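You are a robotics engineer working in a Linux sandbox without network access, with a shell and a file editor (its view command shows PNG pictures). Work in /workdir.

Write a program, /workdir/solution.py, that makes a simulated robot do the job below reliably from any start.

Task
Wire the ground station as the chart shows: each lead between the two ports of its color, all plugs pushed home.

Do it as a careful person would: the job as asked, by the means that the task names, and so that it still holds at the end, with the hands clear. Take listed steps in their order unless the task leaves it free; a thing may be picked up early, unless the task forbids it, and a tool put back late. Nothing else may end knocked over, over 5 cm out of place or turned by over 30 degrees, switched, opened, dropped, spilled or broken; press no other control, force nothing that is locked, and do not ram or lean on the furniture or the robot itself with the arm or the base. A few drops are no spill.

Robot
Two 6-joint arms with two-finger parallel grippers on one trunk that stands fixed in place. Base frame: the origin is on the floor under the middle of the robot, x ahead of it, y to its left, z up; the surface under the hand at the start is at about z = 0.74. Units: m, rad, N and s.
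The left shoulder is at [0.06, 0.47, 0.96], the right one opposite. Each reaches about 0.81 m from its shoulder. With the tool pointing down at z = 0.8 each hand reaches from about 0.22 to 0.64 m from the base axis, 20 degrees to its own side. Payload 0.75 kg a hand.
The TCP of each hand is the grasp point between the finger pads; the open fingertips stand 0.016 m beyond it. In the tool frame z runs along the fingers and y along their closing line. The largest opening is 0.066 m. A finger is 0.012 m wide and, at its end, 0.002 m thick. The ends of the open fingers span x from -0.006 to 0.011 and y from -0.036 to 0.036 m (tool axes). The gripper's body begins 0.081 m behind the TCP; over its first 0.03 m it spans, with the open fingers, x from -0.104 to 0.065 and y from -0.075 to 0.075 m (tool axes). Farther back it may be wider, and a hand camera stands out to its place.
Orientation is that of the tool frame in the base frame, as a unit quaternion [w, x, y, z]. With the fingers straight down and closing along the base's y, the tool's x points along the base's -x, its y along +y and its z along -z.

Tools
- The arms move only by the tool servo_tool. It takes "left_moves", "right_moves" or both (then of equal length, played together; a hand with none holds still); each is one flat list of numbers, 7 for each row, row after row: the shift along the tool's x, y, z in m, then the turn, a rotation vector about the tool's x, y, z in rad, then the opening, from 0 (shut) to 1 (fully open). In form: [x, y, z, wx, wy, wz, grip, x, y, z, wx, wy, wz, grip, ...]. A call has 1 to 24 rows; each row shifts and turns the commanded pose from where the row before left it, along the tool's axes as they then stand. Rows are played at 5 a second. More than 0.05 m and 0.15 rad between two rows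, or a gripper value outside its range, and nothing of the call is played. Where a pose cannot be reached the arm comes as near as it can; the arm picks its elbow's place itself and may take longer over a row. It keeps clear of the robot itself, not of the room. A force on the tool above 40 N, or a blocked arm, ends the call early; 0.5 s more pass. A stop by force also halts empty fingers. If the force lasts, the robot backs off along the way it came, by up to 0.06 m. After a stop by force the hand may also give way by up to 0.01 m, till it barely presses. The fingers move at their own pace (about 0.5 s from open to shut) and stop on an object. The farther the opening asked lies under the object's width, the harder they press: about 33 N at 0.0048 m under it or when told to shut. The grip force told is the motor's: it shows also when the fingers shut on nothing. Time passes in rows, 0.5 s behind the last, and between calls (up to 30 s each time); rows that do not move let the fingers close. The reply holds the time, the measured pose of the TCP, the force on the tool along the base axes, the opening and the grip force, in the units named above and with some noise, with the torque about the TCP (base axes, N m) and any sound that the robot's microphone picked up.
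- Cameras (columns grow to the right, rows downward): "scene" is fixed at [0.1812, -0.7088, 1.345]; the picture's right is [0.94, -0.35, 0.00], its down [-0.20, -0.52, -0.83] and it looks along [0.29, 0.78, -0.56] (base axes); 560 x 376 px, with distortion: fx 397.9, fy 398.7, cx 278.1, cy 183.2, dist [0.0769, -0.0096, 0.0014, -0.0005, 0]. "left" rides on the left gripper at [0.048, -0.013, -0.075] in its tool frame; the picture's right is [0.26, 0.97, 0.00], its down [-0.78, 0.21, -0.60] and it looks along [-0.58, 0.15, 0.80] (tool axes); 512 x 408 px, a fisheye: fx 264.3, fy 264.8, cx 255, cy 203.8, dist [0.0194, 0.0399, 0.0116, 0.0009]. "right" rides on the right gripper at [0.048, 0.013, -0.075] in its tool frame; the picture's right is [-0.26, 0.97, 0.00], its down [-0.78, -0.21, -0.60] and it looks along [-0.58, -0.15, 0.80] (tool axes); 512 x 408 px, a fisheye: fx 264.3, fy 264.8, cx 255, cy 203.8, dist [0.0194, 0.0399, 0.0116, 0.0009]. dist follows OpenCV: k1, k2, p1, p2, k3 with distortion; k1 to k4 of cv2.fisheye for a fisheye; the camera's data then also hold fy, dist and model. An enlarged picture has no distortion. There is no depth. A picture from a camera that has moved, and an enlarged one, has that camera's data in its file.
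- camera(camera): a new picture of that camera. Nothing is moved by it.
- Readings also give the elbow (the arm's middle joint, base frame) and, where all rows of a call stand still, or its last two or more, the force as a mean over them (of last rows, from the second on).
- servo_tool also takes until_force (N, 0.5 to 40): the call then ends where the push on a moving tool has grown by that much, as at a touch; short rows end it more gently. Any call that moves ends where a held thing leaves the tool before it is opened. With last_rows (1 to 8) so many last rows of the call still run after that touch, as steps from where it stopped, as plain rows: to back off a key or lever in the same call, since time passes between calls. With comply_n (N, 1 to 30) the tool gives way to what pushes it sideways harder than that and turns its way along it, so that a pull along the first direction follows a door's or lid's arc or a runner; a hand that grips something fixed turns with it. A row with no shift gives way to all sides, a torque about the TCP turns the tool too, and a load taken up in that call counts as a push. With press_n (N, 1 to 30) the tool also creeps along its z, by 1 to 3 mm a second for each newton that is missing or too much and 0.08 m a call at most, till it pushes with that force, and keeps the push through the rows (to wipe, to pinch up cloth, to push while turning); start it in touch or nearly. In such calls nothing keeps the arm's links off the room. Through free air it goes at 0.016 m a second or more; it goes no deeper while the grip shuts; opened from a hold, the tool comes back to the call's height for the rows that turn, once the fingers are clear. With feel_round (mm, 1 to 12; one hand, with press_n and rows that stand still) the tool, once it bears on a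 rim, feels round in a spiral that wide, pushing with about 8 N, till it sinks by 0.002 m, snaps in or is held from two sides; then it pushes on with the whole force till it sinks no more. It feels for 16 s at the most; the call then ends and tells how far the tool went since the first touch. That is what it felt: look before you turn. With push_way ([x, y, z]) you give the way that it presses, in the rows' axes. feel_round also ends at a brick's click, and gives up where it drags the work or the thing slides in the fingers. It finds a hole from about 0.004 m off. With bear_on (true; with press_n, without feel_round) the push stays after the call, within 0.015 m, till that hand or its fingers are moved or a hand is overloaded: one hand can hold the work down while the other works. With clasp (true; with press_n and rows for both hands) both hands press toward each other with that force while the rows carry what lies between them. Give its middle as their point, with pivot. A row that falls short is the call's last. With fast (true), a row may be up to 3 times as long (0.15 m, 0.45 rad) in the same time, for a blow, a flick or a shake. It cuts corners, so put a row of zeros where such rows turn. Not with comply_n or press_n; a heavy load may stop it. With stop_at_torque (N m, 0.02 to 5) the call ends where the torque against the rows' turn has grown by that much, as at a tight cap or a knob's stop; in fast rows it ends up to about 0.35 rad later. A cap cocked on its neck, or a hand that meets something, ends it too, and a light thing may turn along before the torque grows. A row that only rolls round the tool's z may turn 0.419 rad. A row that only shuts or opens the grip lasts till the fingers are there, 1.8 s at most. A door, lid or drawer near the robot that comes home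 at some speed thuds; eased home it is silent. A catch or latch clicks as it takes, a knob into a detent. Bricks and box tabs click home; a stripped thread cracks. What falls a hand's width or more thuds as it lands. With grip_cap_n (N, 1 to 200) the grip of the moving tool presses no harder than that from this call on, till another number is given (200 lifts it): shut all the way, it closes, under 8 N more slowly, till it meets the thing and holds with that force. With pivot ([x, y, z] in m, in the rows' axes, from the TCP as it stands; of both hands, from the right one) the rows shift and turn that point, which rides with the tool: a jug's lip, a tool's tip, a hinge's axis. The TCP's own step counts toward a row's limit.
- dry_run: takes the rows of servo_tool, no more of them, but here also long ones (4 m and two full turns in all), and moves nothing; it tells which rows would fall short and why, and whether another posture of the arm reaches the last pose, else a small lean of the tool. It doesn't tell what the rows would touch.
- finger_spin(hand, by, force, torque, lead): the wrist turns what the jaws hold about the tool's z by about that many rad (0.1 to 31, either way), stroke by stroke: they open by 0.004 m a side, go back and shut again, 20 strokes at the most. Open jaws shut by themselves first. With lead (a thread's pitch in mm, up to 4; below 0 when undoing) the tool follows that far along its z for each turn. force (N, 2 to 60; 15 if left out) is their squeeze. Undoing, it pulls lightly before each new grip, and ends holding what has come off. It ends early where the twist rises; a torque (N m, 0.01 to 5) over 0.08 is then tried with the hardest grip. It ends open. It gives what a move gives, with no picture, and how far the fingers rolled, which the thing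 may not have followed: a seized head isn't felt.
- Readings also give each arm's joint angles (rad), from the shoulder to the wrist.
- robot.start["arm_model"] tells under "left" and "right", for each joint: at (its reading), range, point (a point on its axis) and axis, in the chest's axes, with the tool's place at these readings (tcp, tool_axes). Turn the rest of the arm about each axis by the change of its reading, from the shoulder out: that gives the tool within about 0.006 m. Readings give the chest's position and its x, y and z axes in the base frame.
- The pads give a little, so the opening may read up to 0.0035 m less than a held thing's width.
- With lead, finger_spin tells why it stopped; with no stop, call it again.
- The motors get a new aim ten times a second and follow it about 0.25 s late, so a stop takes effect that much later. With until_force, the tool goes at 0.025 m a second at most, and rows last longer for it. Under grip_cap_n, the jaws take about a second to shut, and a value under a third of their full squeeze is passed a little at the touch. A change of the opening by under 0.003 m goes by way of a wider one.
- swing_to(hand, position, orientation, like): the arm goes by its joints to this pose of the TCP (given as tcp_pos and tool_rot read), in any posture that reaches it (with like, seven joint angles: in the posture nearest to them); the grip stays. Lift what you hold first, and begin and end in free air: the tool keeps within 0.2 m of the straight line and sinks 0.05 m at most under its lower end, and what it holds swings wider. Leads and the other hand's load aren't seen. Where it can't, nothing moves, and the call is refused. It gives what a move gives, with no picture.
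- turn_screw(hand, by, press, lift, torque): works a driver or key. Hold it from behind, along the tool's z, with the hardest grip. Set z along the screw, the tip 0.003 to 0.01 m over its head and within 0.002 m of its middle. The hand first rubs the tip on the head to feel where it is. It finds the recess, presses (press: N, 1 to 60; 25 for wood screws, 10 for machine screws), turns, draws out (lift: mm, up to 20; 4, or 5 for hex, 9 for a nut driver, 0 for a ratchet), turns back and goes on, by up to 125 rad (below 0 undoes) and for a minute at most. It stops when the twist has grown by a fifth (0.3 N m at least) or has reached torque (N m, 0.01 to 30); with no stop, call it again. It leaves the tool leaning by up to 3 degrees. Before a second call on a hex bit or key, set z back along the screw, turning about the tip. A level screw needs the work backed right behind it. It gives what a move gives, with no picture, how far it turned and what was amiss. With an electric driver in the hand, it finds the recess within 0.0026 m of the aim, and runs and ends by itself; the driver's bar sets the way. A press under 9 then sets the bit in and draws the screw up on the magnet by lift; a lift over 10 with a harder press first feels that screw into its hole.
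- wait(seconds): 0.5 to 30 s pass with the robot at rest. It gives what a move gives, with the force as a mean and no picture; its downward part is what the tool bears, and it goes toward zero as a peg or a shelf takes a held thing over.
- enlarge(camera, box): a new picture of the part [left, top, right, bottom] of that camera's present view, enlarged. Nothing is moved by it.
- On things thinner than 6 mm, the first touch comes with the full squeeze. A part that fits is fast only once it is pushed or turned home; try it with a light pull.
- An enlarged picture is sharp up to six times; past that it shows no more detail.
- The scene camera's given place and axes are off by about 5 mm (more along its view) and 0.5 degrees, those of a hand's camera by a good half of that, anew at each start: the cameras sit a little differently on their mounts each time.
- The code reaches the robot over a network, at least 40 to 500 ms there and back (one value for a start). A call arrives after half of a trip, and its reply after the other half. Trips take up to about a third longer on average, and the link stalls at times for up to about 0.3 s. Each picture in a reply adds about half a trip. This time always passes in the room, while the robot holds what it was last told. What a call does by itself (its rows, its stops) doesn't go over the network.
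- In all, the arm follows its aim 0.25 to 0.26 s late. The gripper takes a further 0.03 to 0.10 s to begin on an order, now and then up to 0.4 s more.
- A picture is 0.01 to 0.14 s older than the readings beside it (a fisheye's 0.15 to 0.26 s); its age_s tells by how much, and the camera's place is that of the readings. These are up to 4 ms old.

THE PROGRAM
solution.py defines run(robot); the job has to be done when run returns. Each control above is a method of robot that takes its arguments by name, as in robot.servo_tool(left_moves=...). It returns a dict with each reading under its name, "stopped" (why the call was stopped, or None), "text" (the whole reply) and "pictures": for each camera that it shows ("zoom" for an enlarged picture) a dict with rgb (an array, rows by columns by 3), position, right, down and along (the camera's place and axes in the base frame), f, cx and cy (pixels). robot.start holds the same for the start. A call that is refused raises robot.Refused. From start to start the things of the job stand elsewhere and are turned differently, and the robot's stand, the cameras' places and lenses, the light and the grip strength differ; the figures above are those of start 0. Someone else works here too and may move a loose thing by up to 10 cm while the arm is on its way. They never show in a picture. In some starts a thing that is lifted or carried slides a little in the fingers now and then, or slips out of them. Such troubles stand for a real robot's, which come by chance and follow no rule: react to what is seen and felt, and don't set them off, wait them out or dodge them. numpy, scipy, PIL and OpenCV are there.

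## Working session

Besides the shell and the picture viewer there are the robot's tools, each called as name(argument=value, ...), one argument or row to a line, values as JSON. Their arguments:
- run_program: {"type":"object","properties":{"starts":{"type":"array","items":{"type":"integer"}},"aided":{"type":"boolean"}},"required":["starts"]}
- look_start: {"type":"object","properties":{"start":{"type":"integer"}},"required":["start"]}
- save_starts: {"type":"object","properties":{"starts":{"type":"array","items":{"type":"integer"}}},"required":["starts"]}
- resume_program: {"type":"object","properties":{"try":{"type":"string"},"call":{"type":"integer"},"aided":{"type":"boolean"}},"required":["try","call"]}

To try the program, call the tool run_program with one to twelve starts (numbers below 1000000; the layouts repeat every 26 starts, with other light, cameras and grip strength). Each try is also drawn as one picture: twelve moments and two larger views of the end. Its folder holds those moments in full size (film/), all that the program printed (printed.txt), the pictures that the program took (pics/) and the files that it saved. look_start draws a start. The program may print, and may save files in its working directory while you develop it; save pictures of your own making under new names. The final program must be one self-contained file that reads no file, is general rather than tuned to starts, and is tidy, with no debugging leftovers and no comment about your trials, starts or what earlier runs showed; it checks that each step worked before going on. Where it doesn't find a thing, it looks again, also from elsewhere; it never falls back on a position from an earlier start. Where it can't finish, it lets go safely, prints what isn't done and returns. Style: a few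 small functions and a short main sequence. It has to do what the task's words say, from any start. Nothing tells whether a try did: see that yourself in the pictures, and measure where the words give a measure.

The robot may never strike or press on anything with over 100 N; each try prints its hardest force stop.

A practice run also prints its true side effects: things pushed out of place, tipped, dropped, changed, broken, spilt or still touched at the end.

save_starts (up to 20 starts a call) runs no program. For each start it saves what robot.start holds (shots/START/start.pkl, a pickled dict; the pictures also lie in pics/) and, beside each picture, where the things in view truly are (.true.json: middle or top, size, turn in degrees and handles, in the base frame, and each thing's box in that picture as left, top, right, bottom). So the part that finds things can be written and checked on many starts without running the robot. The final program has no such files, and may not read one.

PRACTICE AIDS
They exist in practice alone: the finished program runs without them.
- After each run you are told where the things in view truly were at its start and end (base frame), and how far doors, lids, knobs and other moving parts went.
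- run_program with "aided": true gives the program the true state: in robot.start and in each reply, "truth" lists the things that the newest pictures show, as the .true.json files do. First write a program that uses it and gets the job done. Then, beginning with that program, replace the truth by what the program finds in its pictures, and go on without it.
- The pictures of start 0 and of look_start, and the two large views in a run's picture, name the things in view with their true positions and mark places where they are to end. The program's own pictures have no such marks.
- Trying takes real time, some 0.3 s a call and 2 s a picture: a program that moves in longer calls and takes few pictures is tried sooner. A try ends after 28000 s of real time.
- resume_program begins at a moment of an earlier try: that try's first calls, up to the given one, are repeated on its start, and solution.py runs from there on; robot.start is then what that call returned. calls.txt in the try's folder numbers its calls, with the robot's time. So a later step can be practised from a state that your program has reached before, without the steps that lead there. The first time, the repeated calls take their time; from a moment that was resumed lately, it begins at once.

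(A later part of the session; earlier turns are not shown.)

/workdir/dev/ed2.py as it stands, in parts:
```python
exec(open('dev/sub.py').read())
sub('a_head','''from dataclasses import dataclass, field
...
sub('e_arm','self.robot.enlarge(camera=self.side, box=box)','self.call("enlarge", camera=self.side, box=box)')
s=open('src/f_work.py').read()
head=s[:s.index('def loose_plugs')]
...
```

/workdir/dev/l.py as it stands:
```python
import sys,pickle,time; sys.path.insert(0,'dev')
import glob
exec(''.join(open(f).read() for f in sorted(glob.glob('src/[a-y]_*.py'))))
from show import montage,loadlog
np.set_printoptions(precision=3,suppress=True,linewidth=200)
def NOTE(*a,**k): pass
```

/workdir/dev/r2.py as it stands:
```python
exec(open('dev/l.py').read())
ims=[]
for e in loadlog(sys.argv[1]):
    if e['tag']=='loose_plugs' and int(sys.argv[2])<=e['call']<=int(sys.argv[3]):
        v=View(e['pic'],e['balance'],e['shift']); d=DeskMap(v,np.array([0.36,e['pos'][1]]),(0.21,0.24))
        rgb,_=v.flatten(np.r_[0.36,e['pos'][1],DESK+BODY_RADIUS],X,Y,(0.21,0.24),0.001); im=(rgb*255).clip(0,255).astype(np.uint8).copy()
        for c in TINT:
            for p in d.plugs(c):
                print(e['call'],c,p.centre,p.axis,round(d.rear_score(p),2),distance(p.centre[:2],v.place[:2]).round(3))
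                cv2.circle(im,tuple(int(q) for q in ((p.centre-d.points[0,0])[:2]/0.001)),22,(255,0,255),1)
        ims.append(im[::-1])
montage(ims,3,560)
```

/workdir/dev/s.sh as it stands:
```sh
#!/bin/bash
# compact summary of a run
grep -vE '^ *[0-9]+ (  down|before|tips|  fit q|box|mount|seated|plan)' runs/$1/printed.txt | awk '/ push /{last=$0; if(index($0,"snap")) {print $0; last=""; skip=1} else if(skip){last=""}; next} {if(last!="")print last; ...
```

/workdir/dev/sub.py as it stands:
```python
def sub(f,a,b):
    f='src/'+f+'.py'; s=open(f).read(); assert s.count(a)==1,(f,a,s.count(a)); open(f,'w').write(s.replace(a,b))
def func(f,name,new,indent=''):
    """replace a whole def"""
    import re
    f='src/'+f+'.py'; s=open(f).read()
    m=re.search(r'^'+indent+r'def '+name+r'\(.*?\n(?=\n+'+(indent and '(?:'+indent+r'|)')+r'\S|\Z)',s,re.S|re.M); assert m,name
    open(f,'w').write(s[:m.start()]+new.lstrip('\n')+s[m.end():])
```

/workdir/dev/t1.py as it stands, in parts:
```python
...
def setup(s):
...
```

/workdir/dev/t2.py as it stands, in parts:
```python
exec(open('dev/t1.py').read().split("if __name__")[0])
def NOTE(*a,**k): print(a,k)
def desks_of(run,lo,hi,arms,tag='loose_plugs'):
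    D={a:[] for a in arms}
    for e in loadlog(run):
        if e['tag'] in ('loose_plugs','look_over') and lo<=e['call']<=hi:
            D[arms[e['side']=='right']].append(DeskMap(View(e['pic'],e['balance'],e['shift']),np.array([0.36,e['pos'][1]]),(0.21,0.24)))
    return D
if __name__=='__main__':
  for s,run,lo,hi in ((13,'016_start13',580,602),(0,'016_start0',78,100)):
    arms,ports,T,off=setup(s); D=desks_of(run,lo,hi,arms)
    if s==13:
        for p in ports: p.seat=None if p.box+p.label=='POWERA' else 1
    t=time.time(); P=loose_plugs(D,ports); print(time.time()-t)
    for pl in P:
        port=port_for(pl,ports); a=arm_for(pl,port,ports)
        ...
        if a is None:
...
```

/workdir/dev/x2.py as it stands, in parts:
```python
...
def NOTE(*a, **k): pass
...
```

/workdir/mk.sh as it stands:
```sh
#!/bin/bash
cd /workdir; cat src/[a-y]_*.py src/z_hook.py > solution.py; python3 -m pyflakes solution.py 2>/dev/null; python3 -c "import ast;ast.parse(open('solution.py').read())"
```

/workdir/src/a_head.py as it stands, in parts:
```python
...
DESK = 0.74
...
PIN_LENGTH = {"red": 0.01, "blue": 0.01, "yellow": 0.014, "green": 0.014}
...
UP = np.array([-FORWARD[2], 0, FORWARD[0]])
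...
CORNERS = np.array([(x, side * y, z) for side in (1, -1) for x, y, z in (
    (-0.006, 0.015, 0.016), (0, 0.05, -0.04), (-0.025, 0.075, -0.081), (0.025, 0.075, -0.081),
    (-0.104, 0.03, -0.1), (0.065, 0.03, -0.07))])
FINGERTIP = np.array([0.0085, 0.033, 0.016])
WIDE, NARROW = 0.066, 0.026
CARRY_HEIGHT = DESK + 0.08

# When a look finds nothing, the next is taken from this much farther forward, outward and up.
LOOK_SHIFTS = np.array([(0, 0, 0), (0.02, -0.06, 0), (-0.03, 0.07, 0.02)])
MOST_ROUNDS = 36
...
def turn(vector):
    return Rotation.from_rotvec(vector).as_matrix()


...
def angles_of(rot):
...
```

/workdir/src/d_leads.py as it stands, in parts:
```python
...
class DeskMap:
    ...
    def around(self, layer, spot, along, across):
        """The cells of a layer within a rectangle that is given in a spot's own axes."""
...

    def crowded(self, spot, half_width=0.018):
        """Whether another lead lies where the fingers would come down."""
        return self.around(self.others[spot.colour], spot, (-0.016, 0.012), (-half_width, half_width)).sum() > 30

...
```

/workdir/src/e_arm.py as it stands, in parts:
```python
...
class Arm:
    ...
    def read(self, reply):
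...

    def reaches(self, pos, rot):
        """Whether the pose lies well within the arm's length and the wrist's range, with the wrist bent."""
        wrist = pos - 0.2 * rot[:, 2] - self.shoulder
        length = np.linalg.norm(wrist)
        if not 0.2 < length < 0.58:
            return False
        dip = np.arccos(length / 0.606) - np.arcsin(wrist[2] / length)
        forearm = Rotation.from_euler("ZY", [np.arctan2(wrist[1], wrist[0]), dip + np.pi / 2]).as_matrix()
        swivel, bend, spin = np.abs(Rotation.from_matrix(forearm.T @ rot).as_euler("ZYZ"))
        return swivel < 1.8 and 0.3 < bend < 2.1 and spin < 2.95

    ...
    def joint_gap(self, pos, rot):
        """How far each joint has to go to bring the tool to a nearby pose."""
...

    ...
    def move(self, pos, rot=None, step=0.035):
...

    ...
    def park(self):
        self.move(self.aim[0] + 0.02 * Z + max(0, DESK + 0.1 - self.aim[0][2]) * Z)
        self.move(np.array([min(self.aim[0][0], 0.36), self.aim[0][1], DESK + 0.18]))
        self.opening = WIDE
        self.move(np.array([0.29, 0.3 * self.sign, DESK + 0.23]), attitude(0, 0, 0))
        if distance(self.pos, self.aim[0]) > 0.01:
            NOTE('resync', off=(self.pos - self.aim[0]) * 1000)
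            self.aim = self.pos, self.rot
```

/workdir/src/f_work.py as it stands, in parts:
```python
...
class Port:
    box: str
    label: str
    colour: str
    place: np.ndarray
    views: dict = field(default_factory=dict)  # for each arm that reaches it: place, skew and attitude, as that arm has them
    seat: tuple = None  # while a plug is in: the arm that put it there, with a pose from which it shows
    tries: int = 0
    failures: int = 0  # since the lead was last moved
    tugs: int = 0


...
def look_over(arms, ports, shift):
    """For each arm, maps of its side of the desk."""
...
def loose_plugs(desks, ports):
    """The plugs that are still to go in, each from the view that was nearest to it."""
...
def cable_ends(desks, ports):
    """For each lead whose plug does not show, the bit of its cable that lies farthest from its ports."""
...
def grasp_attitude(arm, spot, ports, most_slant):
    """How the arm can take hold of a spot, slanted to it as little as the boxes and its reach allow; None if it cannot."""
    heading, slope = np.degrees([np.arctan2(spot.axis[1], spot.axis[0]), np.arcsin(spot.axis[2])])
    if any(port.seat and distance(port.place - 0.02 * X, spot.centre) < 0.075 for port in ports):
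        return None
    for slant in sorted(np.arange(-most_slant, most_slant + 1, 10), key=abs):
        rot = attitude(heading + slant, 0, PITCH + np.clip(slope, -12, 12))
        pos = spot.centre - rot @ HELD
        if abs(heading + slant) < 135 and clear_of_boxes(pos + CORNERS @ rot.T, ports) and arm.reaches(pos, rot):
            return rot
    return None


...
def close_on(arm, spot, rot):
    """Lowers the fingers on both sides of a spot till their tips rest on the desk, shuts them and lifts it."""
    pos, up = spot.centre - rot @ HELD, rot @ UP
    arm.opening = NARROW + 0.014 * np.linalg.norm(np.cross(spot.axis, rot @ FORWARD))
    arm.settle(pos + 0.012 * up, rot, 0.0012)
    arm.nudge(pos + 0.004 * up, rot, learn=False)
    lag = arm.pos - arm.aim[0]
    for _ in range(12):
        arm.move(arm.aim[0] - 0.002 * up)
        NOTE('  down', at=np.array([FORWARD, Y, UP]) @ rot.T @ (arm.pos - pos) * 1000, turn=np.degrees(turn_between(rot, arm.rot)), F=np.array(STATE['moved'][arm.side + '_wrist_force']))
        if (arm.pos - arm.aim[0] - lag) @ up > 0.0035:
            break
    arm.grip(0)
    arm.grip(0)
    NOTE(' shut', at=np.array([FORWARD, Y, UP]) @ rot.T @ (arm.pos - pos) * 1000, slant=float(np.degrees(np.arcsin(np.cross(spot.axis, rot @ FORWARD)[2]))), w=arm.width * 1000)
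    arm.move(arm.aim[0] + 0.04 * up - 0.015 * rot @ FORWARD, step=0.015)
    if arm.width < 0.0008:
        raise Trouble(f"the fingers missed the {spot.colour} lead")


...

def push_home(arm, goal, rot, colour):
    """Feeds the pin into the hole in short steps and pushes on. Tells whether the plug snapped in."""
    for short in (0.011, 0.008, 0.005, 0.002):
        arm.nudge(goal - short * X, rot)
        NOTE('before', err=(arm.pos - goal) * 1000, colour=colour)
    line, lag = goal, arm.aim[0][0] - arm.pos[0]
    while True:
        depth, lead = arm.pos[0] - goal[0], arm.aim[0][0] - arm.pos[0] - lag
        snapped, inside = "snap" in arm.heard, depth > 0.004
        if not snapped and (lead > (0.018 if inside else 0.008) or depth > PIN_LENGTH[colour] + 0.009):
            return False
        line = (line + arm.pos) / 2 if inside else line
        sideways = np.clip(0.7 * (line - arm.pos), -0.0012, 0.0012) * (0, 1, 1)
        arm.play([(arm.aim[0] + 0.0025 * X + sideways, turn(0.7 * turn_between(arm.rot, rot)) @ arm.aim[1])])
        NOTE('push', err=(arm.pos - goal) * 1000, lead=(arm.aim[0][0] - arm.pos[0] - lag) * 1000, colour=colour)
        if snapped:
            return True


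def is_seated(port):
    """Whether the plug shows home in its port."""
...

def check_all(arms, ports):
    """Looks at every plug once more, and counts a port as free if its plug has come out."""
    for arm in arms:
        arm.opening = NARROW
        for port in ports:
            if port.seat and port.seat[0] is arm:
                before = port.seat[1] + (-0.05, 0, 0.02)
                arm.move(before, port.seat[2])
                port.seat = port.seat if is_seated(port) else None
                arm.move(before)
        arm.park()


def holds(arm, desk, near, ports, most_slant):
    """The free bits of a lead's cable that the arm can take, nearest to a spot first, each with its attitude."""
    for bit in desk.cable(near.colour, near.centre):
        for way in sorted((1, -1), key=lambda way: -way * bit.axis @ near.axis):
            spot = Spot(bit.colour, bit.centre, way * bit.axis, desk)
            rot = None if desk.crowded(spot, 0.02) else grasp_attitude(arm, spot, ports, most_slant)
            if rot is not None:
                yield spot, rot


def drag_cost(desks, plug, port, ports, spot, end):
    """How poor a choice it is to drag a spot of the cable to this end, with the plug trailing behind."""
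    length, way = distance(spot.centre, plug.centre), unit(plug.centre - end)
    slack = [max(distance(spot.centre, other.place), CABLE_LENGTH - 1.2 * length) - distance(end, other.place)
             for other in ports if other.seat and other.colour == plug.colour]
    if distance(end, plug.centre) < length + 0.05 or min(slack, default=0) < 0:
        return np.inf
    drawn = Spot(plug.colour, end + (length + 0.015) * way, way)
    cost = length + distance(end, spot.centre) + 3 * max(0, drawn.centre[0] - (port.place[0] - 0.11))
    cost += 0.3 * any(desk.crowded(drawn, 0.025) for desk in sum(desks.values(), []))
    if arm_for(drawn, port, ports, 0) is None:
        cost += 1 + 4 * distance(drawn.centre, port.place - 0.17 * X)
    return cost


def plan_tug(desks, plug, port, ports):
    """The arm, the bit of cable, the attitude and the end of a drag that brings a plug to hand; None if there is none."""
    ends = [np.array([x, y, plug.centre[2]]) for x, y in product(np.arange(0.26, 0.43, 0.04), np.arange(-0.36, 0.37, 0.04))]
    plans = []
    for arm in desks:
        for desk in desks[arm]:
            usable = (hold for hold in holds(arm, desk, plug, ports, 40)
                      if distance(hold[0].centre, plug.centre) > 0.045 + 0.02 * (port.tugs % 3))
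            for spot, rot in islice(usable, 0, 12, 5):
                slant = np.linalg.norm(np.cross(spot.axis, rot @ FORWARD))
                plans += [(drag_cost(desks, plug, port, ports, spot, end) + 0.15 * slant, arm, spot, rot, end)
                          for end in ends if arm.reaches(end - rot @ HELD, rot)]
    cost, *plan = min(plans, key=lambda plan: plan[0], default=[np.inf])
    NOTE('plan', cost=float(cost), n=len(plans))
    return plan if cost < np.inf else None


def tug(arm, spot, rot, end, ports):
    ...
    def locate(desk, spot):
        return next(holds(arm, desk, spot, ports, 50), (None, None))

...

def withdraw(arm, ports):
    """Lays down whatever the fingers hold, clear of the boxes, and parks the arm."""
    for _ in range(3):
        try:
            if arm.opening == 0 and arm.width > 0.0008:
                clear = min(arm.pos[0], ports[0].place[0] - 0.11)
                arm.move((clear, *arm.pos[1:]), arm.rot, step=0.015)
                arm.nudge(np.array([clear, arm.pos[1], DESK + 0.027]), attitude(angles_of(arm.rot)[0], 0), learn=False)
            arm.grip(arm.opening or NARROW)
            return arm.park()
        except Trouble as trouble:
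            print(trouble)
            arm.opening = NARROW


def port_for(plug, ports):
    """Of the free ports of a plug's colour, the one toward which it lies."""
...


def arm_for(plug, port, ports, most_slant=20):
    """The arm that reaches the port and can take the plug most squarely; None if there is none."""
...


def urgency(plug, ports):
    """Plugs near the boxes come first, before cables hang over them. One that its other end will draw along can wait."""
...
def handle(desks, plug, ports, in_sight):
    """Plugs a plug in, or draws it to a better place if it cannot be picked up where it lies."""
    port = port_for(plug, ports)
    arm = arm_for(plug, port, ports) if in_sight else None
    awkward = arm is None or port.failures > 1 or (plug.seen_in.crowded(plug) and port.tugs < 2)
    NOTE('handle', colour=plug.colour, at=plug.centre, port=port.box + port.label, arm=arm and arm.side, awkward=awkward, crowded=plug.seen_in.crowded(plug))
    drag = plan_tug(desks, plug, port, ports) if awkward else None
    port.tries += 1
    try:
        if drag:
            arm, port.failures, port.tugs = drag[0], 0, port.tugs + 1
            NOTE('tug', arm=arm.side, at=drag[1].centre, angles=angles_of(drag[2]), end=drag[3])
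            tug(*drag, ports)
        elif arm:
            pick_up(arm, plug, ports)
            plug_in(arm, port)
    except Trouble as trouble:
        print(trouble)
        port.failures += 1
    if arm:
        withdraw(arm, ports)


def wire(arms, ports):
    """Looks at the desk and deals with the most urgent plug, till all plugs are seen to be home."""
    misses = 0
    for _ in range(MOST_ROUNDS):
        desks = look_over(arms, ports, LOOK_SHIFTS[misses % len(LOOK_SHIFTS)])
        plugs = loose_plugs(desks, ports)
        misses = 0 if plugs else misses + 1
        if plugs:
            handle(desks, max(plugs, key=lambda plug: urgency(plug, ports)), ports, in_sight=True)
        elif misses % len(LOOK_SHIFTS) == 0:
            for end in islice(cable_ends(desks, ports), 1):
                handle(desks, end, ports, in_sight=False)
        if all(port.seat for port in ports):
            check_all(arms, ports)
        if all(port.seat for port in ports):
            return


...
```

View /workdir/v/g.png

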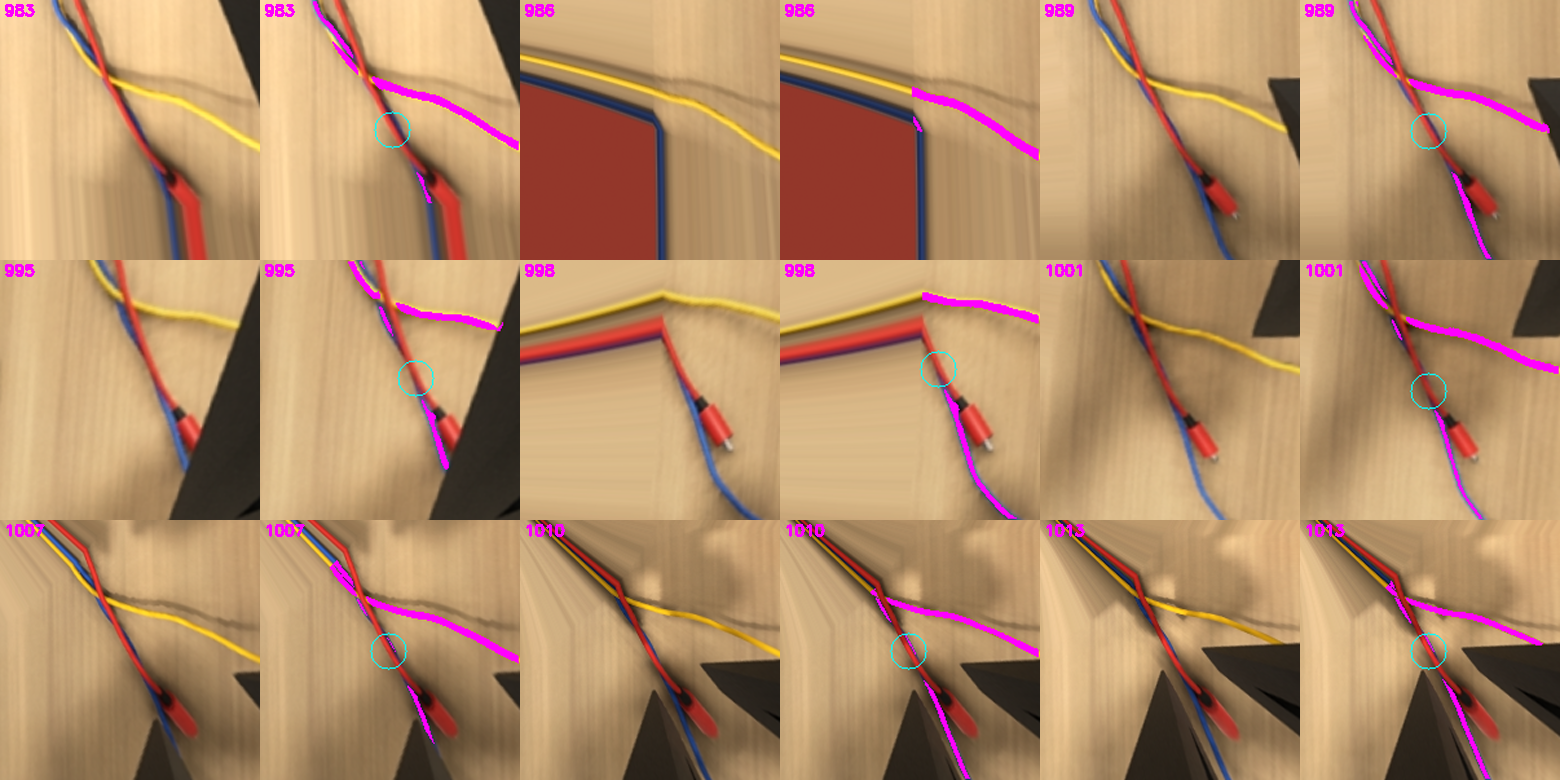

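```bash
cd /workdir && cp -r src src_017 && cat > dev/e1.py <<'E'
exec(open('dev/sub.py').read())
sub('a_head','''FINGERTIP = np''','''# How far ahead of the base each corner has to stay for the robot's own body; the highest may come nearest.
LEAST_AHEAD = np.where(CORNERS[:, 0] < -0.1, 0.153, 0.182)
FINGERTIP = np''')
sub('a_head','''CARRY_HEIGHT = DESK + 0.08
''','''CARRY_HEIGHT = DESK + 0.08
JOINT_STIFFNESS = np.array([150, 250, 400, 26, 40, 10])  # N m per rad
''')
sub('d_leads','''    def crowded(self, spot, half_width=0.018):
        """Whether another lead lies where the fingers would come down."""
        return self.around(self.others[spot.colour], spot, (-0.016, 0.012), (-half_width, half_width)).sum() > 30''','''    def crowded(self, spot, half_length=0.014, half_width=0.018):
        """Whether another lead lies where the fingers would come down."""
        return self.around(self.others[spot.colour], spot, (-half_length, half_length), (-half_width, half_width)).sum() > 30''')
sub('e_arm','''        """Whether the pose lies well within the arm's length and the wrist's range, with the wrist bent."""
''','''        """Whether the pose lies clear of the body, and well within the arm's length and the wrist's range."""
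''')
sub('e_arm','''        if not 0.2 < length < 0.58:''','''        if not 0.2 < length < 0.58 or any(pos[0] + CORNERS @ rot[0] < LEAST_AHEAD):''')
func('e_arm','nudge','''
    def nudge(self, pos, rot, learn=True, push=0.0):
        """Goes to a nearby pose, commanding each joint as far beyond it as it will trail and yield to a forward push."""
        gap, joints, jacobian = self.joint_gap(pos, rot), np.arange(6), self.jacobian()
        way, moving = np.int8(gap > 0), np.abs(gap) > (0.0004, 0.0004, 0.0005, 0.002, 0.0015, 0.004)
        trail = np.where(moving, self.trail[way, joints], self.trail.mean(0))
        beyond = jacobian @ (trail + push * jacobian[0] / JOINT_STIFFNESS)
        self.move(pos + beyond[:3], turn(beyond[3:]) @ rot, step=0.008)
        if learn:
            surprise = (self.joint_gap(*self.aim) - trail) * moving
            self.trail += 0.4 * surprise
            self.trail[way, joints] += 0.4 * surprise
''','    ')
sub('f_work','''        if (arm.pos - arm.aim[0] - lag) @ up > 0.0035:
            break
''','''        pressed = (arm.pos - arm.aim[0] - lag) @ up
        if pressed > 0.0035:
            arm.move(arm.aim[0] + (pressed - 0.001) * up)
            break
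''')
func('f_work','push_home','''
def push_home(arm, goal, rot, colour):
    """Feeds the pin into the hole in short steps, pushing harder where it sticks. Tells whether the plug snapped in."""
    for short in (0.011, 0.008, 0.005, 0.002):
        arm.nudge(goal - short * X, rot)
        NOTE('before', err=(arm.pos - goal) * 1000, colour=colour)
    push = 0.0
    while True:
        depth, snapped = arm.pos[0] - goal[0], "snap" in arm.heard
        if not snapped and (push > (30 if depth > 0.003 else 9) or depth > PIN_LENGTH[colour] + 0.009):
            return False
        arm.nudge(goal + (depth + 0.0025) * X, rot, learn=False, push=push)
        NOTE('push', err=(arm.pos - goal) * 1000, push=push, colour=colour)
        if snapped:
            return True
        push += 2.5 * (arm.pos[0] - goal[0] < depth + 0.0012)
''')
sub('f_work','abs(heading + slant) < 135 and','abs(heading + slant) < 150 and')
sub('f_work','desk.crowded(spot, 0.02) else','desk.crowded(spot, 0.035, 0.02) else')
sub('f_work','desk.crowded(drawn, 0.025)','desk.crowded(drawn, half_width=0.025)')
sub('f_work','holds(arm, desk, plug, ports, 40)','holds(arm, desk, plug, ports, 50)')
sub('f_work','holds(arm, desk, spot, ports, 50)','holds(arm, desk, spot, ports, 60)')
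E
python3 dev/e1.py && sed -i "s/e\['tag'\]=='loose_plugs'/e['tag']=='look_over'/" dev/r2.py && python3 dev/t1.py | head -26
```

```text
 0 +0.00 l  l  l  lr lr r  r  r  |  rL:tug rR:l0  bL:l0  bR:r0  yL:l0  yR:r2  gL:tug gR:r0 
 1 +0.00 l  l  l  lr lr r  r  r  |  rL:l0  rR:l0  bL:l0  bR:r0  yL:l2  yR:r0  gL:tug gR:tug
 2 +0.00 l  l  l  lr lr r  r  r  |  rL:l0  rR:tug bL:l0  bR:r0  yL:l0  yR:r0  gL:tug gR:r0 
 3 +0.05 l  l  l  l  lr lr r  r  |  rL:l0  rR:l0  bL:l0  bR:r0  yL:l2  yR:r1  gL:l0  gR:r0 
 4 +0.00 l  l  l  lr lr r  r  r  |  rL:l0  rR:tug bL:l0  bR:r0  yL:l0  yR:r0! gL:tug gR:r0 
 5 +0.00 l  l  l  lr lr r  r  r  |  rL:l0  rR:tug bL:l0  bR:r0  yL:tug yR:r0  gL:tug gR:r0 
 6 +0.05 l  l  l  l  lr lr r  r  |  rL:l2  rR:tug bL:l0  bR:r0  yL:tug yR:r0  gL:l0  gR:r0 
 7 +0.00 l  l  l  lr lr r  r  r  |  rL:tug rR:tug bL:l0  bR:r0! yL:l0  yR:tug gL:tug gR:r0 
 8 +0.00 l  l  l  lr lr r  r  r  |  rL:l0  rR:l0  bL:l0  bR:r0  yL:l0  yR:r1  gL:tug gR:r2 
 9 +0.00 l  l  l  lr lr r  r  r  |  rL:l0  rR:tug bL:tug bR:r0  yL:tug yR:r0  gL:tug gR:r2 
10 +0.00 l  l  l  lr lr r  r  r  |  rL:tug rR:tug bL:l0  bR:r0! yL:l0  yR:r0! gL:tug gR:tug
11 +0.00 l  l  l  lr lr r  r  r  |  rL:l0  rR:tug bL:l0  bR:r0  yL:tug yR:r2  gL:tug gR:r0 
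12 +0.00 l  l  l  lr lr r  r  r  |  rL:l0  rR:tug bL:l0  bR:r0  yL:l0  yR:tug gL:tug gR:r0 
13 -0.05 l  l  l  lr r  r  r  r  |  rL:l0  rR:tug bL:l0  bR:r0  yL:l0! yR:r0  gL:tug gR:r0 
14 -0.10 l  l  lr lr r  r  r  r  |  rL:l1  rR:r0  bL:tug bR:r0  yL:l0! yR:r2  gL:tug gR:r0 
15 +0.05 l  l  l  l  lr lr r  r  |  rL:l0  rR:l0  bL:l0  bR:r0  yL:tug yR:r0  gL:tug gR:tug
16 +0.10 l  l  l  l  l  lr r  r  |  rL:l0  rR:l0  bL:l0  bR:r0  yL:l0  yR:l1  gL:l0  gR:tug
17 +0.00 l  l  l  lr lr r  r  r  |  rL:tug rR:tug bL:l0  bR:r0  yL:l0  yR:r0  gL:tug gR:r0 
18 -0.10 l  l  lr lr r  r  r  r  |  rL:l2  rR:r0  bL:l2! bR:r0  yL:l0  yR:r1  gL:tug gR:tug
19 +0.00 l  l  l  lr lr r  r  r  |  rL:l0  rR:tug bL:l0  bR:r0  yL:l0  yR:r0  gL:tug gR:r0 
20 +0.10 l  l  l  l  l  lr r  r  |  rL:tug rR:tug bL:l0  bR:r0  yL:l1  yR:l1  gL:l2  gR:r0 
21 +0.00 l  l  l  lr lr r  r  r  |  rL:l0  rR:tug bL:l0  bR:r0  yL:tug yR:r0  gL:tug gR:r0 
22 +0.00 l  l  l  lr lr r  r  r  |  rL:l2  rR:tug bL:l0  bR:r0! yL:l0  yR:r1  gL:tug gR:r0!
23 +0.00 l  l  l  lr lr r  r  r  |  rL:l0  rR:tug bL:l0  bR:r0  yL:l1  yR:tug gL:tug gR:r0 
24 +0.00 l  l  l  lr lr r  r  r  |  rL:l0  rR:tug bL:l0  bR:r0  yL:tug yR:r2  gL:tug gR:tug
25 +0.05 l  l  l  l  lr lr r  r  |  rL:l0  rR:l1  bL:l0  bR:r0! yL:l0  yR:r0  gL:tug gR:tug
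```

```bash
cd /workdir && cat > dev/t3.py <<'E'
exec(open('dev/t2.py').read().split("if __name__=='__main__':\n  for s,run")[0])
for s,run,lo,hi in ((18,'017_start18',1380,1405),(10,'017_start10',1900,1935)):
    arms,ports,T,off=setup(s); D=desks_of(run,lo,hi,arms)
    for p in ports: p.seat=None if p.colour=='green' else 1
    P=loose_plugs(D,ports)
    for pl in P:
        port=port_for(pl,ports); a=arm_for(pl,port,ports)
        print(pl.colour,pl.centre,pl.axis,port.box,port.label,a and a.side,round(urgency(pl,ports),3),pl.seen_in.crowded(pl))
        t=time.time(); d=plan_tug(D,pl,port,ports); print('   ',d and (d[0].side,d[1].centre,d[1].axis,angles_of(d[2]),d[3]),time.time()-t)
E
python3 dev/t3.py; dev/s.sh 017_start10 | grep -v ' line ' | cut -c1-150 | tail -30
```

```text
green [0.228 0.13  0.746] [-0.027  1.    -0.   ] RECORDER OUT None 0.078 False
('plan',) {'cost': 0.24959253044258098, 'n': 321}
    ('left', array([0.229, 0.074, 0.746]), array([ 0.118, -0.993,  0.   ]), array([-133.251,    0.   ,   30.   ]), array([0.3  , 0.04 , 0.746])) 0.2568666934967041
green [ 0.223 -0.342  0.746] [-0.069 -0.998 -0.   ] MONITOR AV None 0.223 False
('plan',) {'cost': 0.37261918205452405, 'n': 409}
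    ('right', array([ 0.224, -0.27 ,  0.746]), array([-0.092,  0.996,  0.   ]), array([135.299,   0.   ,  30.   ]), array([ 0.3  , -0.08 ,  0.746])) 0.4110567569732666
the right arm did not get through: out of reach
1466 handle colour=green at=[0.233 -0.391 0.747] port=MONITORAV arm=right awkward=False crowded=False
the right arm did not get through: out of reach
1501 handle colour=green at=[0.234 -0.391 0.747] port=MONITORAV arm=right awkward=True crowded=False
1501 tug arm=right at=[0.233 -0.326 0.746] angles=[-81.4 0.0 30.0] end=[0.260 -0.240 0.747]
the right arm did not get through: out of reach
1536 handle colour=green at=[0.233 -0.391 0.747] port=MONITORAV arm=right awkward=False crowded=False
the right arm did not get through: out of reach
1571 handle colour=green at=[0.233 -0.391 0.747] port=MONITORAV arm=right awkward=True crowded=False
1571 tug arm=right at=[0.230 -0.300 0.746] angles=[-90.8 0.0 30.0] end=[0.260 -0.240 0.747]
the right arm did not get through: out of reach
1606 handle colour=green at=[0.233 -0.390 0.747] port=MONITORAV arm=right awkward=False crowded=False
the right arm did not get through: out of reach
1641 handle colour=green at=[0.233 -0.391 0.747] port=MONITORAV arm=right awkward=True crowded=False
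1641 tug arm=right at=[0.235 -0.344 0.746] angles=[-86.0 0.0 30.0] end=[0.260 -0.280 0.747]
the right arm did not get through: out of reach
1676 handle colour=green at=[0.233 -0.391 0.747] port=MONITORAV arm=right awkward=False crowded=False
the right arm did not get through: out of reach
1699 resync off=[4.6 -1.3 8.8]
1711 handle colour=green at=[0.234 -0.392 0.747] port=MONITORAV arm=right awkward=True crowded=False
1711 tug arm=right at=[0.233 -0.326 0.746] angles=[-81.5 0.0 30.0] end=[0.260 -0.240 0.747]
the right arm did not get through: out of reach
1746 handle colour=green at=[0.233 -0.391 0.747] port=MONITORAV arm=right awkward=False crowded=False
the right arm did not get through: out of reach
1781 handle colour=green at=[0.234 -0.391 0.747] port=MONITORAV arm=right awkward=True crowded=False
1781 tug arm=right at=[0.231 -0.302 0.746] angles=[-89.9 0.0 30.0] end=[0.260 -0.240 0.747]
the right arm did not get through: out of reach
1816 handle colour=green at=[0.233 -0.391 0.747] port=MONITORAV arm=right awkward=False crowded=False
the right arm did not get through: out of reach
Not plugged in: MONITOR AV
```

```bash
cd /workdir && cat > dev/e2.py <<'E'
exec(open('dev/sub.py').read())
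import re
f='src/f_work.py'; s=open(f).read(); s=re.sub(r'\b(port|other)\.seat\b(?!\[)',r'\1.filled',s); open(f,'w').write(s)
sub('f_work','''    seat: tuple = None  # while a plug is in: the arm that put it there, with a pose from which it shows
''','''    lookout: tuple = None  # once a plug was let go in it: the arm that did so, with a pose from which the plug shows
    filled: bool = False
''')
sub('f_work','arm, pos, rot = port.filled','arm, pos, rot = port.lookout')
sub('f_work','bool(port.filled)','port.filled')
sub('f_work','''            port.filled = arm, arm.pos + 0.035 * arm.rot @ UP - 0.012 * X, arm.rot
            if is_seated(port):
                return
            port.filled = None
            break''','''            port.lookout = arm, arm.pos + 0.035 * arm.rot @ UP - 0.012 * X, arm.rot
            port.filled = is_seated(port)
            if port.filled:
                return
            break''')
func('f_work','check_all','''
def check_all(arms, ports):
    """Looks at every plug once more, and counts a port as free if its plug has come out."""
    for arm in arms:
        own = [port for port in ports if port.lookout and port.lookout[0] is arm]
        for port in own:
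            _, pos, rot = port.lookout
            arm.opening = NARROW
            arm.move(pos + (-0.05, 0, 0.02), rot)
            port.filled = is_seated(port)
            arm.move(pos + (-0.05, 0, 0.02))
        if own:
            arm.park()
''')
sub('f_work','''    if arm:
        withdraw(arm, ports)
''','''    if arm:
        withdraw(arm, ports)
    return port.filled
''')
sub('f_work','''if it cannot be picked up where it lies."""''','''if it cannot be picked up where it lies. Tells whether it is in."""''')
func('f_work','wire','''
def wire(arms, ports):
    """Looks at the desk and deals with the most urgent plug, till all plugs are seen to be home."""
    misses = 0
    for _ in range(MOST_ROUNDS):
        desks = look_over(arms, ports, LOOK_SHIFTS[misses % len(LOOK_SHIFTS)])
        plug = max(loose_plugs(desks, ports), key=lambda plug: urgency(plug, ports), default=None)
        misses = 0 if plug else misses + 1
        if misses and misses % len(LOOK_SHIFTS) == 0:
            plug = next(cable_ends(desks, ports), None)
        if plug and (not handle(desks, plug, ports, in_sight=not misses) or all(port.filled for port in ports)):
            check_all(arms, ports)
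        if all(port.filled for port in ports):
            return
    check_all(arms, ports)
''')
sub('e_arm','np.array([min(self.aim[0][0], 0.36), self.aim[0][1], DESK + 0.18])','np.array([np.clip(self.aim[0][0], 0.29, 0.36), self.aim[0][1], DESK + 0.18])')
E
python3 dev/e2.py && grep -n 'seat\b' src/*.py; sed -i 's/p\.seat=None if \(.*\) else 1/p.filled=not (\1)/' dev/t2.py dev/t3.py; ./mk.sh
```

```text
(no output)
```

run_program(
  starts=[18,10],
  aided=true,
)

```text
start 18: the program ran to its end; ended at 3566 s after 3726 calls; force stops 9, the hardest at 49 N; side effects: none; picture: runs/020_start18/film.png
truly, at the start (base frame, m): red lead middle [0.447, -0.027, 0.744]; red plug middle [0.49, 0.216, 0.746], turned 166.0 degrees; red plug middle [0.445, -0.273, 0.746], turned -172.0 degrees; blue lead middle [0.411, -0.128, 0.744]; blue plug middle [0.467, 0.109, 0.746], turned 165.0 degrees; blue plug middle [0.351, -0.363, 0.746], turned 171.0 degrees; yellow lead middle [0.393, -0.04, 0.744]; yellow plug middle [0.321, 0.198, 0.746], turned -167.0 degrees; yellow plug middle [0.461, -0.277, 0.746], turned -172.0 degrees; green lead middle [0.226, -0.118, 0.743]; green plug middle [0.227, 0.133, 0.746], turned 180.0 degrees; green plug middle [0.225, -0.367, 0.746], turned 180.0 degrees; blue stick end middle [0.395, 0.315, 0.759], turned -90.0 degrees; blue stick end middle [0.445, 0.315, 0.759], turned -90.0 degrees; peg block middle [0.42, 0.315, 0.747], turned -90.0 degrees; stick gimbal middle [0.38, 0.385, 0.762], turned -90.0 degrees
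truly, at the end (base frame, m): red lead middle [0.391, 0.11, 0.764]; red plug middle [0.517, 0.17, 0.78], turned 91.0 degrees; red plug middle [0.516, 0.016, 0.78], turned -94.0 degrees; blue lead middle [0.411, -0.169, 0.757]; blue plug middle [0.517, -0.045, 0.78], turned 90.0 degrees; blue plug middle [0.517, -0.31, 0.78], turned -91.0 degrees; yellow lead middle [0.399, -0.015, 0.758]; yellow plug middle [0.519, 0.11, 0.78], turned 90.0 degrees; green lead middle [0.37, -0.292, 0.755]; green plug middle [0.394, -0.291, 0.747], turned 109.0 degrees; green plug middle [0.516, -0.2, 0.78], turned 90.0 degrees; blue stick end middle [0.395, 0.315, 0.759], turned -90.0 degrees; stick gimbal middle [0.38, 0.385, 0.762], turned -90.0 degrees; peg block middle [0.42, 0.315, 0.747], turned -90.0 degrees; blue stick end middle [0.445, 0.315, 0.759], turned -90.0 degrees; lithium cell middle [0.285, 0.478, 0.757], turned -90.0 degrees
2 -2.7 -3.8] turn=[-0.1 0.2 0.4] F=[-0.1 -0.2 1.1]
3631   down at=[0.3 -2.5 -4.1] turn=[-0.1 0.1 0.3] F=[-1.9 -0.4 7.2]
3632   down at=[0.3 -2.4 -4.2] turn=[-0.2 -0.0 0.3] F=[-4.3 -0.7 13.0]
3633   down at=[0.4 -2.1 -4.5] turn=[-0.4 -0.3 0.3] F=[-5.2 -1.9 17.2]
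3636  shut at=[-0.7 -1.1 -4.4] slant=0.00 w=2.20
3638 dragged w=2.20
3648   fit q=0.91 tool=[24.0 -1.2 -34.5] yaw_pitch=[1.6 2.1] w=25.90 true=([0.517, 0.17, 0.78], 91.0, 91)
3648 seated port=RECEIVERDC off=[0.9 0.0 0.5]
3653   fit q=0.91 tool=[20.5 -1.6 -35.3] yaw_pitch=[0.1 0.6] w=25.90 true=([0.519, 0.11, 0.78], 90.0, 90)
3653 seated port=RECEIVERAV off=[1.4 -0.2 -0.0]
3658   fit q=0.91 tool=[19.7 -2.3 -32.7] yaw_pitch=[-2.0 -0.5] w=25.90 true=([0.516, 0.016, 0.78], -94.0, 89)
3658 seated port=POWERA off=[0.4 0.3 0.4]
3663   fit q=0.91 tool=[18.0 -3.0 -31.8] yaw_pitch=[0.1 1.8] w=25.90 true=([0.517, -0.045, 0.78], 90.0, 91)
3663 seated port=POWERB off=[0.1 -0.6 0.5]
3671   fit q=0.91 tool=[13.5 6.5 -33.8] yaw_pitch=[-0.2 6.4] w=25.90 true=([0.519, -0.14, 0.78], -90.0, 90)
3671 seated port=RECORDERIN off=[4.2 1.1 -1.8]
3676   fit q=0.91 tool=[14.2 5.9 -34.3] yaw_pitch=[1.0 4.1] w=25.90 true=([0.516, -0.2, 0.78], 90.0, 90)
3676 seated port=RECORDEROUT off=[0.5 0.4 -1.3]
3681   fit q=0.91 tool=[16.1 3.1 -33.9] yaw_pitch=[-0.7 1.8] w=25.90 true=([0.517, -0.31, 0.78], -91.0, 89)
3681 seated port=MONITORDC off=[1.1 2.4 1.4]
3689   fit q=0.91 tool=[24.6 -2.1 -35.6] yaw_pitch=[1.5 2.1] w=25.90 true=([0.517, 0.17, 0.78], 91.0, 91)
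3689 seated port=RECEIVERDC off=[0.9 -0.0 0.2]
3694   fit q=0.91 tool=[20.9 -2.1 -36.7] yaw_pitch=[0.0 0.7] w=25.90 true=([0.519, 0.11, 0.78], 90.0, 90)
3694 seated port=RECEIVERAV off=[1.3 -0.3 -0.5]
3699   fit q=0.91 tool=[21.4 -2.7 -34.0] yaw_pitch=[-2.0 -0.5] w=25.90 true=([0.516, 0.016, 0.78], -94.0, 89)
3699 seated port=POWERA off=[0.8 0.3 0.3]
3704   fit q=0.91 tool=[18.4 -4.8 -33.8] yaw_pitch=[-0.1 1.7] w=25.90 true=([0.517, -0.045, 0.78], 90.0, 91)
3704 seated port=POWERB off=[0.2 -0.5 0.4]
3712   fit q=0.91 tool=[15.0 6.1 -33.8] yaw_pitch=[-0.5 6.3] w=25.90 true=([0.519, -0.14, 0.78], -90.0, 90)
3712 seated port=RECORDERIN off=[4.2 1.4 -1.6]
3717   fit q=0.91 tool=[14.2 4.9 -35.5] yaw_pitch=[0.9 4.1] w=25.90 true=([0.516, -0.2, 0.78], 90.0, 90)
3717 seated port=RECORDEROUT off=[0.9 0.4 -1.2]
3722   fit q=0.91 tool=[15.1 3.2 -34.4] yaw_pitch=[-1.1 1.6] w=25.90 true=([0.517, -0.31, 0.78], -91.0, 89)
3722 seated port=MONITORDC off=[1.2 2.2 1.1]
Not plugged in: MONITOR AV

start 10: the program ran to its end; ended at 1080 s after 920 calls; force stops 0; side effects: none; picture: runs/020_start10/film.png
truly, at the start (base frame, m): red lead middle [0.493, 0.016, 0.743]; red plug middle [0.522, 0.262, 0.746], turned 173.0 degrees; red plug middle [0.464, -0.23, 0.746], turned 173.0 degrees; blue lead middle [0.385, 0.132, 0.743]; blue plug middle [0.439, 0.373, 0.746], turned 168.0 degrees; blue plug middle [0.333, -0.111, 0.746], turned 168.0 degrees; yellow lead middle [0.389, 0.112, 0.744]; yellow plug middle [0.348, 0.358, 0.746], turned -171.0 degrees; yellow plug middle [0.427, -0.135, 0.746], turned -171.0 degrees; green lead middle [0.247, 0.003, 0.743]; green plug middle [0.249, 0.253, 0.746], turned 180.0 degrees; green plug middle [0.245,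 -0.247, 0.746], turned 180.0 degrees; wiring chart middle [0.73, 0.095, 0.923], turned -97.0 degrees
truly, at the end (base frame, m): red lead middle [0.403, 0.202, 0.758]; red plug middle [0.517, 0.32, 0.78], turned 92.0 degrees; red plug middle [0.517, 0.165, 0.78], turned -92.0 degrees; blue lead middle [0.421, 0.013, 0.765]; blue plug middle [0.517, 0.105, 0.78], turned 90.0 degrees; blue plug middle [0.517, -0.16, 0.78], turned -90.0 degrees; yellow lead middle [0.409, 0.108, 0.763]; yellow plug middle [0.519, 0.26, 0.78], turned 90.0 degrees; yellow plug middle [0.519, 0.01, 0.78], turned -87.0 degrees; green lead middle [0.392, -0.135, 0.759]; green plug middle [0.519, -0.05, 0.78], turned 90.0 degrees; green plug middle [0.519, -0.22, 0.78], turned -89.0 degrees; blue stick end middle [0.395, 0.465, 0.759], turned -90.0 degrees; peg block middle [0.42, 0.465, 0.747], turned -90.0 degrees; blue stick end middle [0.445, 0.465, 0.759], turned -90.0 degrees; stick gimbal middle [0.38, 0.535, 0.762], turned -90.0 degrees
051, 0.781] 85.0 89
 855 push err=[0.8 -0.5 0.2] push=0.00 F[-2.4 -2.6 1.0] w10.9  true [0.505, -0.051, 0.781] 85.0 89
 856 push err=[2.5 0.1 0.1] push=0.00 F[-2.4 -2.2 0.7] w10.9  true [0.507, -0.05, 0.781] 85.0 89
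 857 push err=[3.1 0.5 -0.5] push=0.00 F[-3.4 -2.7 1.1] w10.9  true [0.507, -0.05, 0.78] 85.0 89
 858 push err=[4.3 0.5 -0.7] push=2.50 F[-4.4 -3.6 0.8] w10.9  true [0.508, -0.05, 0.78] 85.0 89
 859 push err=[6.3 0.1 -0.6] push=5.00 F[-4.1 -2.9 0.2] w10.9  true [0.51, -0.05, 0.78] 89.0 90
 860 push err=[8.2 0.3 -0.9] push=5.00 F[-6.2 -4.0 0.6] w10.9  true [0.512, -0.05, 0.78] 90.0 90
 861 push err=[9.2 0.5 -1.1] push=5.00 F[-9.1 -5.4 2.4] w10.9  true [0.513, -0.05, 0.78] 89.0 90
 862 push err=[10.1 0.5 -0.9] push=7.50 F[-10.5 -6.6 2.9] w10.9  true [0.514, -0.05, 0.78] 88.0 90
 863 push err=[10.6 0.5 -1.0] push=10.00 F[-13.2 -6.9 2.4] w10.9  true [0.515, -0.05, 0.78] 89.0 90
 864 push err=[13.8 0.3 -1.3] push=12.50 F[-10.2 -2.7 0.0] w10.9 snap true [0.518, -0.05, 0.78] 92.0 90
 865 push err=[15.0 0.8 -1.5] push=12.50 F[-18.3 -8.1 3.2] w10.9  true [0.519, -0.05, 0.78] 92.0 90
 870   fit q=0.91 tool=[5.4 2.9 -30.0] yaw_pitch=[-0.2 0.2] w=25.80 true=([0.519, -0.05, 0.78], 90.0, 90)
 870 seated port=RECORDEROUT off=[-0.1 0.9 -0.6]
 878   fit q=0.91 tool=[15.7 7.2 -38.9] yaw_pitch=[0.4 3.3] w=25.80 true=([0.517, 0.32, 0.78], 92.0, 90)
 878 seated port=RECEIVERDC off=[1.1 1.3 0.4]
 883   fit q=0.89 tool=[15.3 6.1 -40.7] yaw_pitch=[0.8 1.5] w=25.80 true=([0.519, 0.26, 0.78], 90.0, 90)
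 883 seated port=RECEIVERAV off=[2.6 1.7 -0.8]
 888   fit q=0.89 tool=[13.2 3.9 -36.4] yaw_pitch=[0.6 3.6] w=25.80 true=([0.517, 0.165, 0.78], -92.0, 89)
 888 seated port=POWERA off=[1.4 1.2 0.1]
 893   fit q=0.91 tool=[16.2 4.9 -35.3] yaw_pitch=[0.4 5.7] w=25.80 true=([0.517, 0.105, 0.78], 90.0, 90)
 893 seated port=POWERB off=[0.6 1.6 1.4]
 901   fit q=0.87 tool=[8.8 0.5 -41.2] yaw_pitch=[-0.2 0.7] w=25.80 true=([0.519, 0.01, 0.78], -87.0, 90)
 901 seated port=RECORDERIN off=[0.7 1.6 -2.4]
 906   fit q=0.91 tool=[8.4 -0.3 -40.4] yaw_pitch=[-0.7 0.3] w=25.80 true=([0.519, -0.05, 0.78], 90.0, 90)
 906 seated port=RECORDEROUT off=[0.1 1.3 -1.2]
 911   fit q=0.89 tool=[9.3 1.0 -37.8] yaw_pitch=[-0.8 0.6] w=25.80 true=([0.517, -0.16, 0.78], -90.0, 90)
 911 seated port=MONITORDC off=[-2.1 2.3 -0.1]
 916   fit q=0.89 tool=[10.5 0.6 -37.0] yaw_pitch=[-1.4 2.9] w=25.80 true=([0.519, -0.22, 0.78], -89.0, 90)
 916 seated port=MONITORAV off=[-2.7 2.8 0.1]
All eight plugs are home.
```

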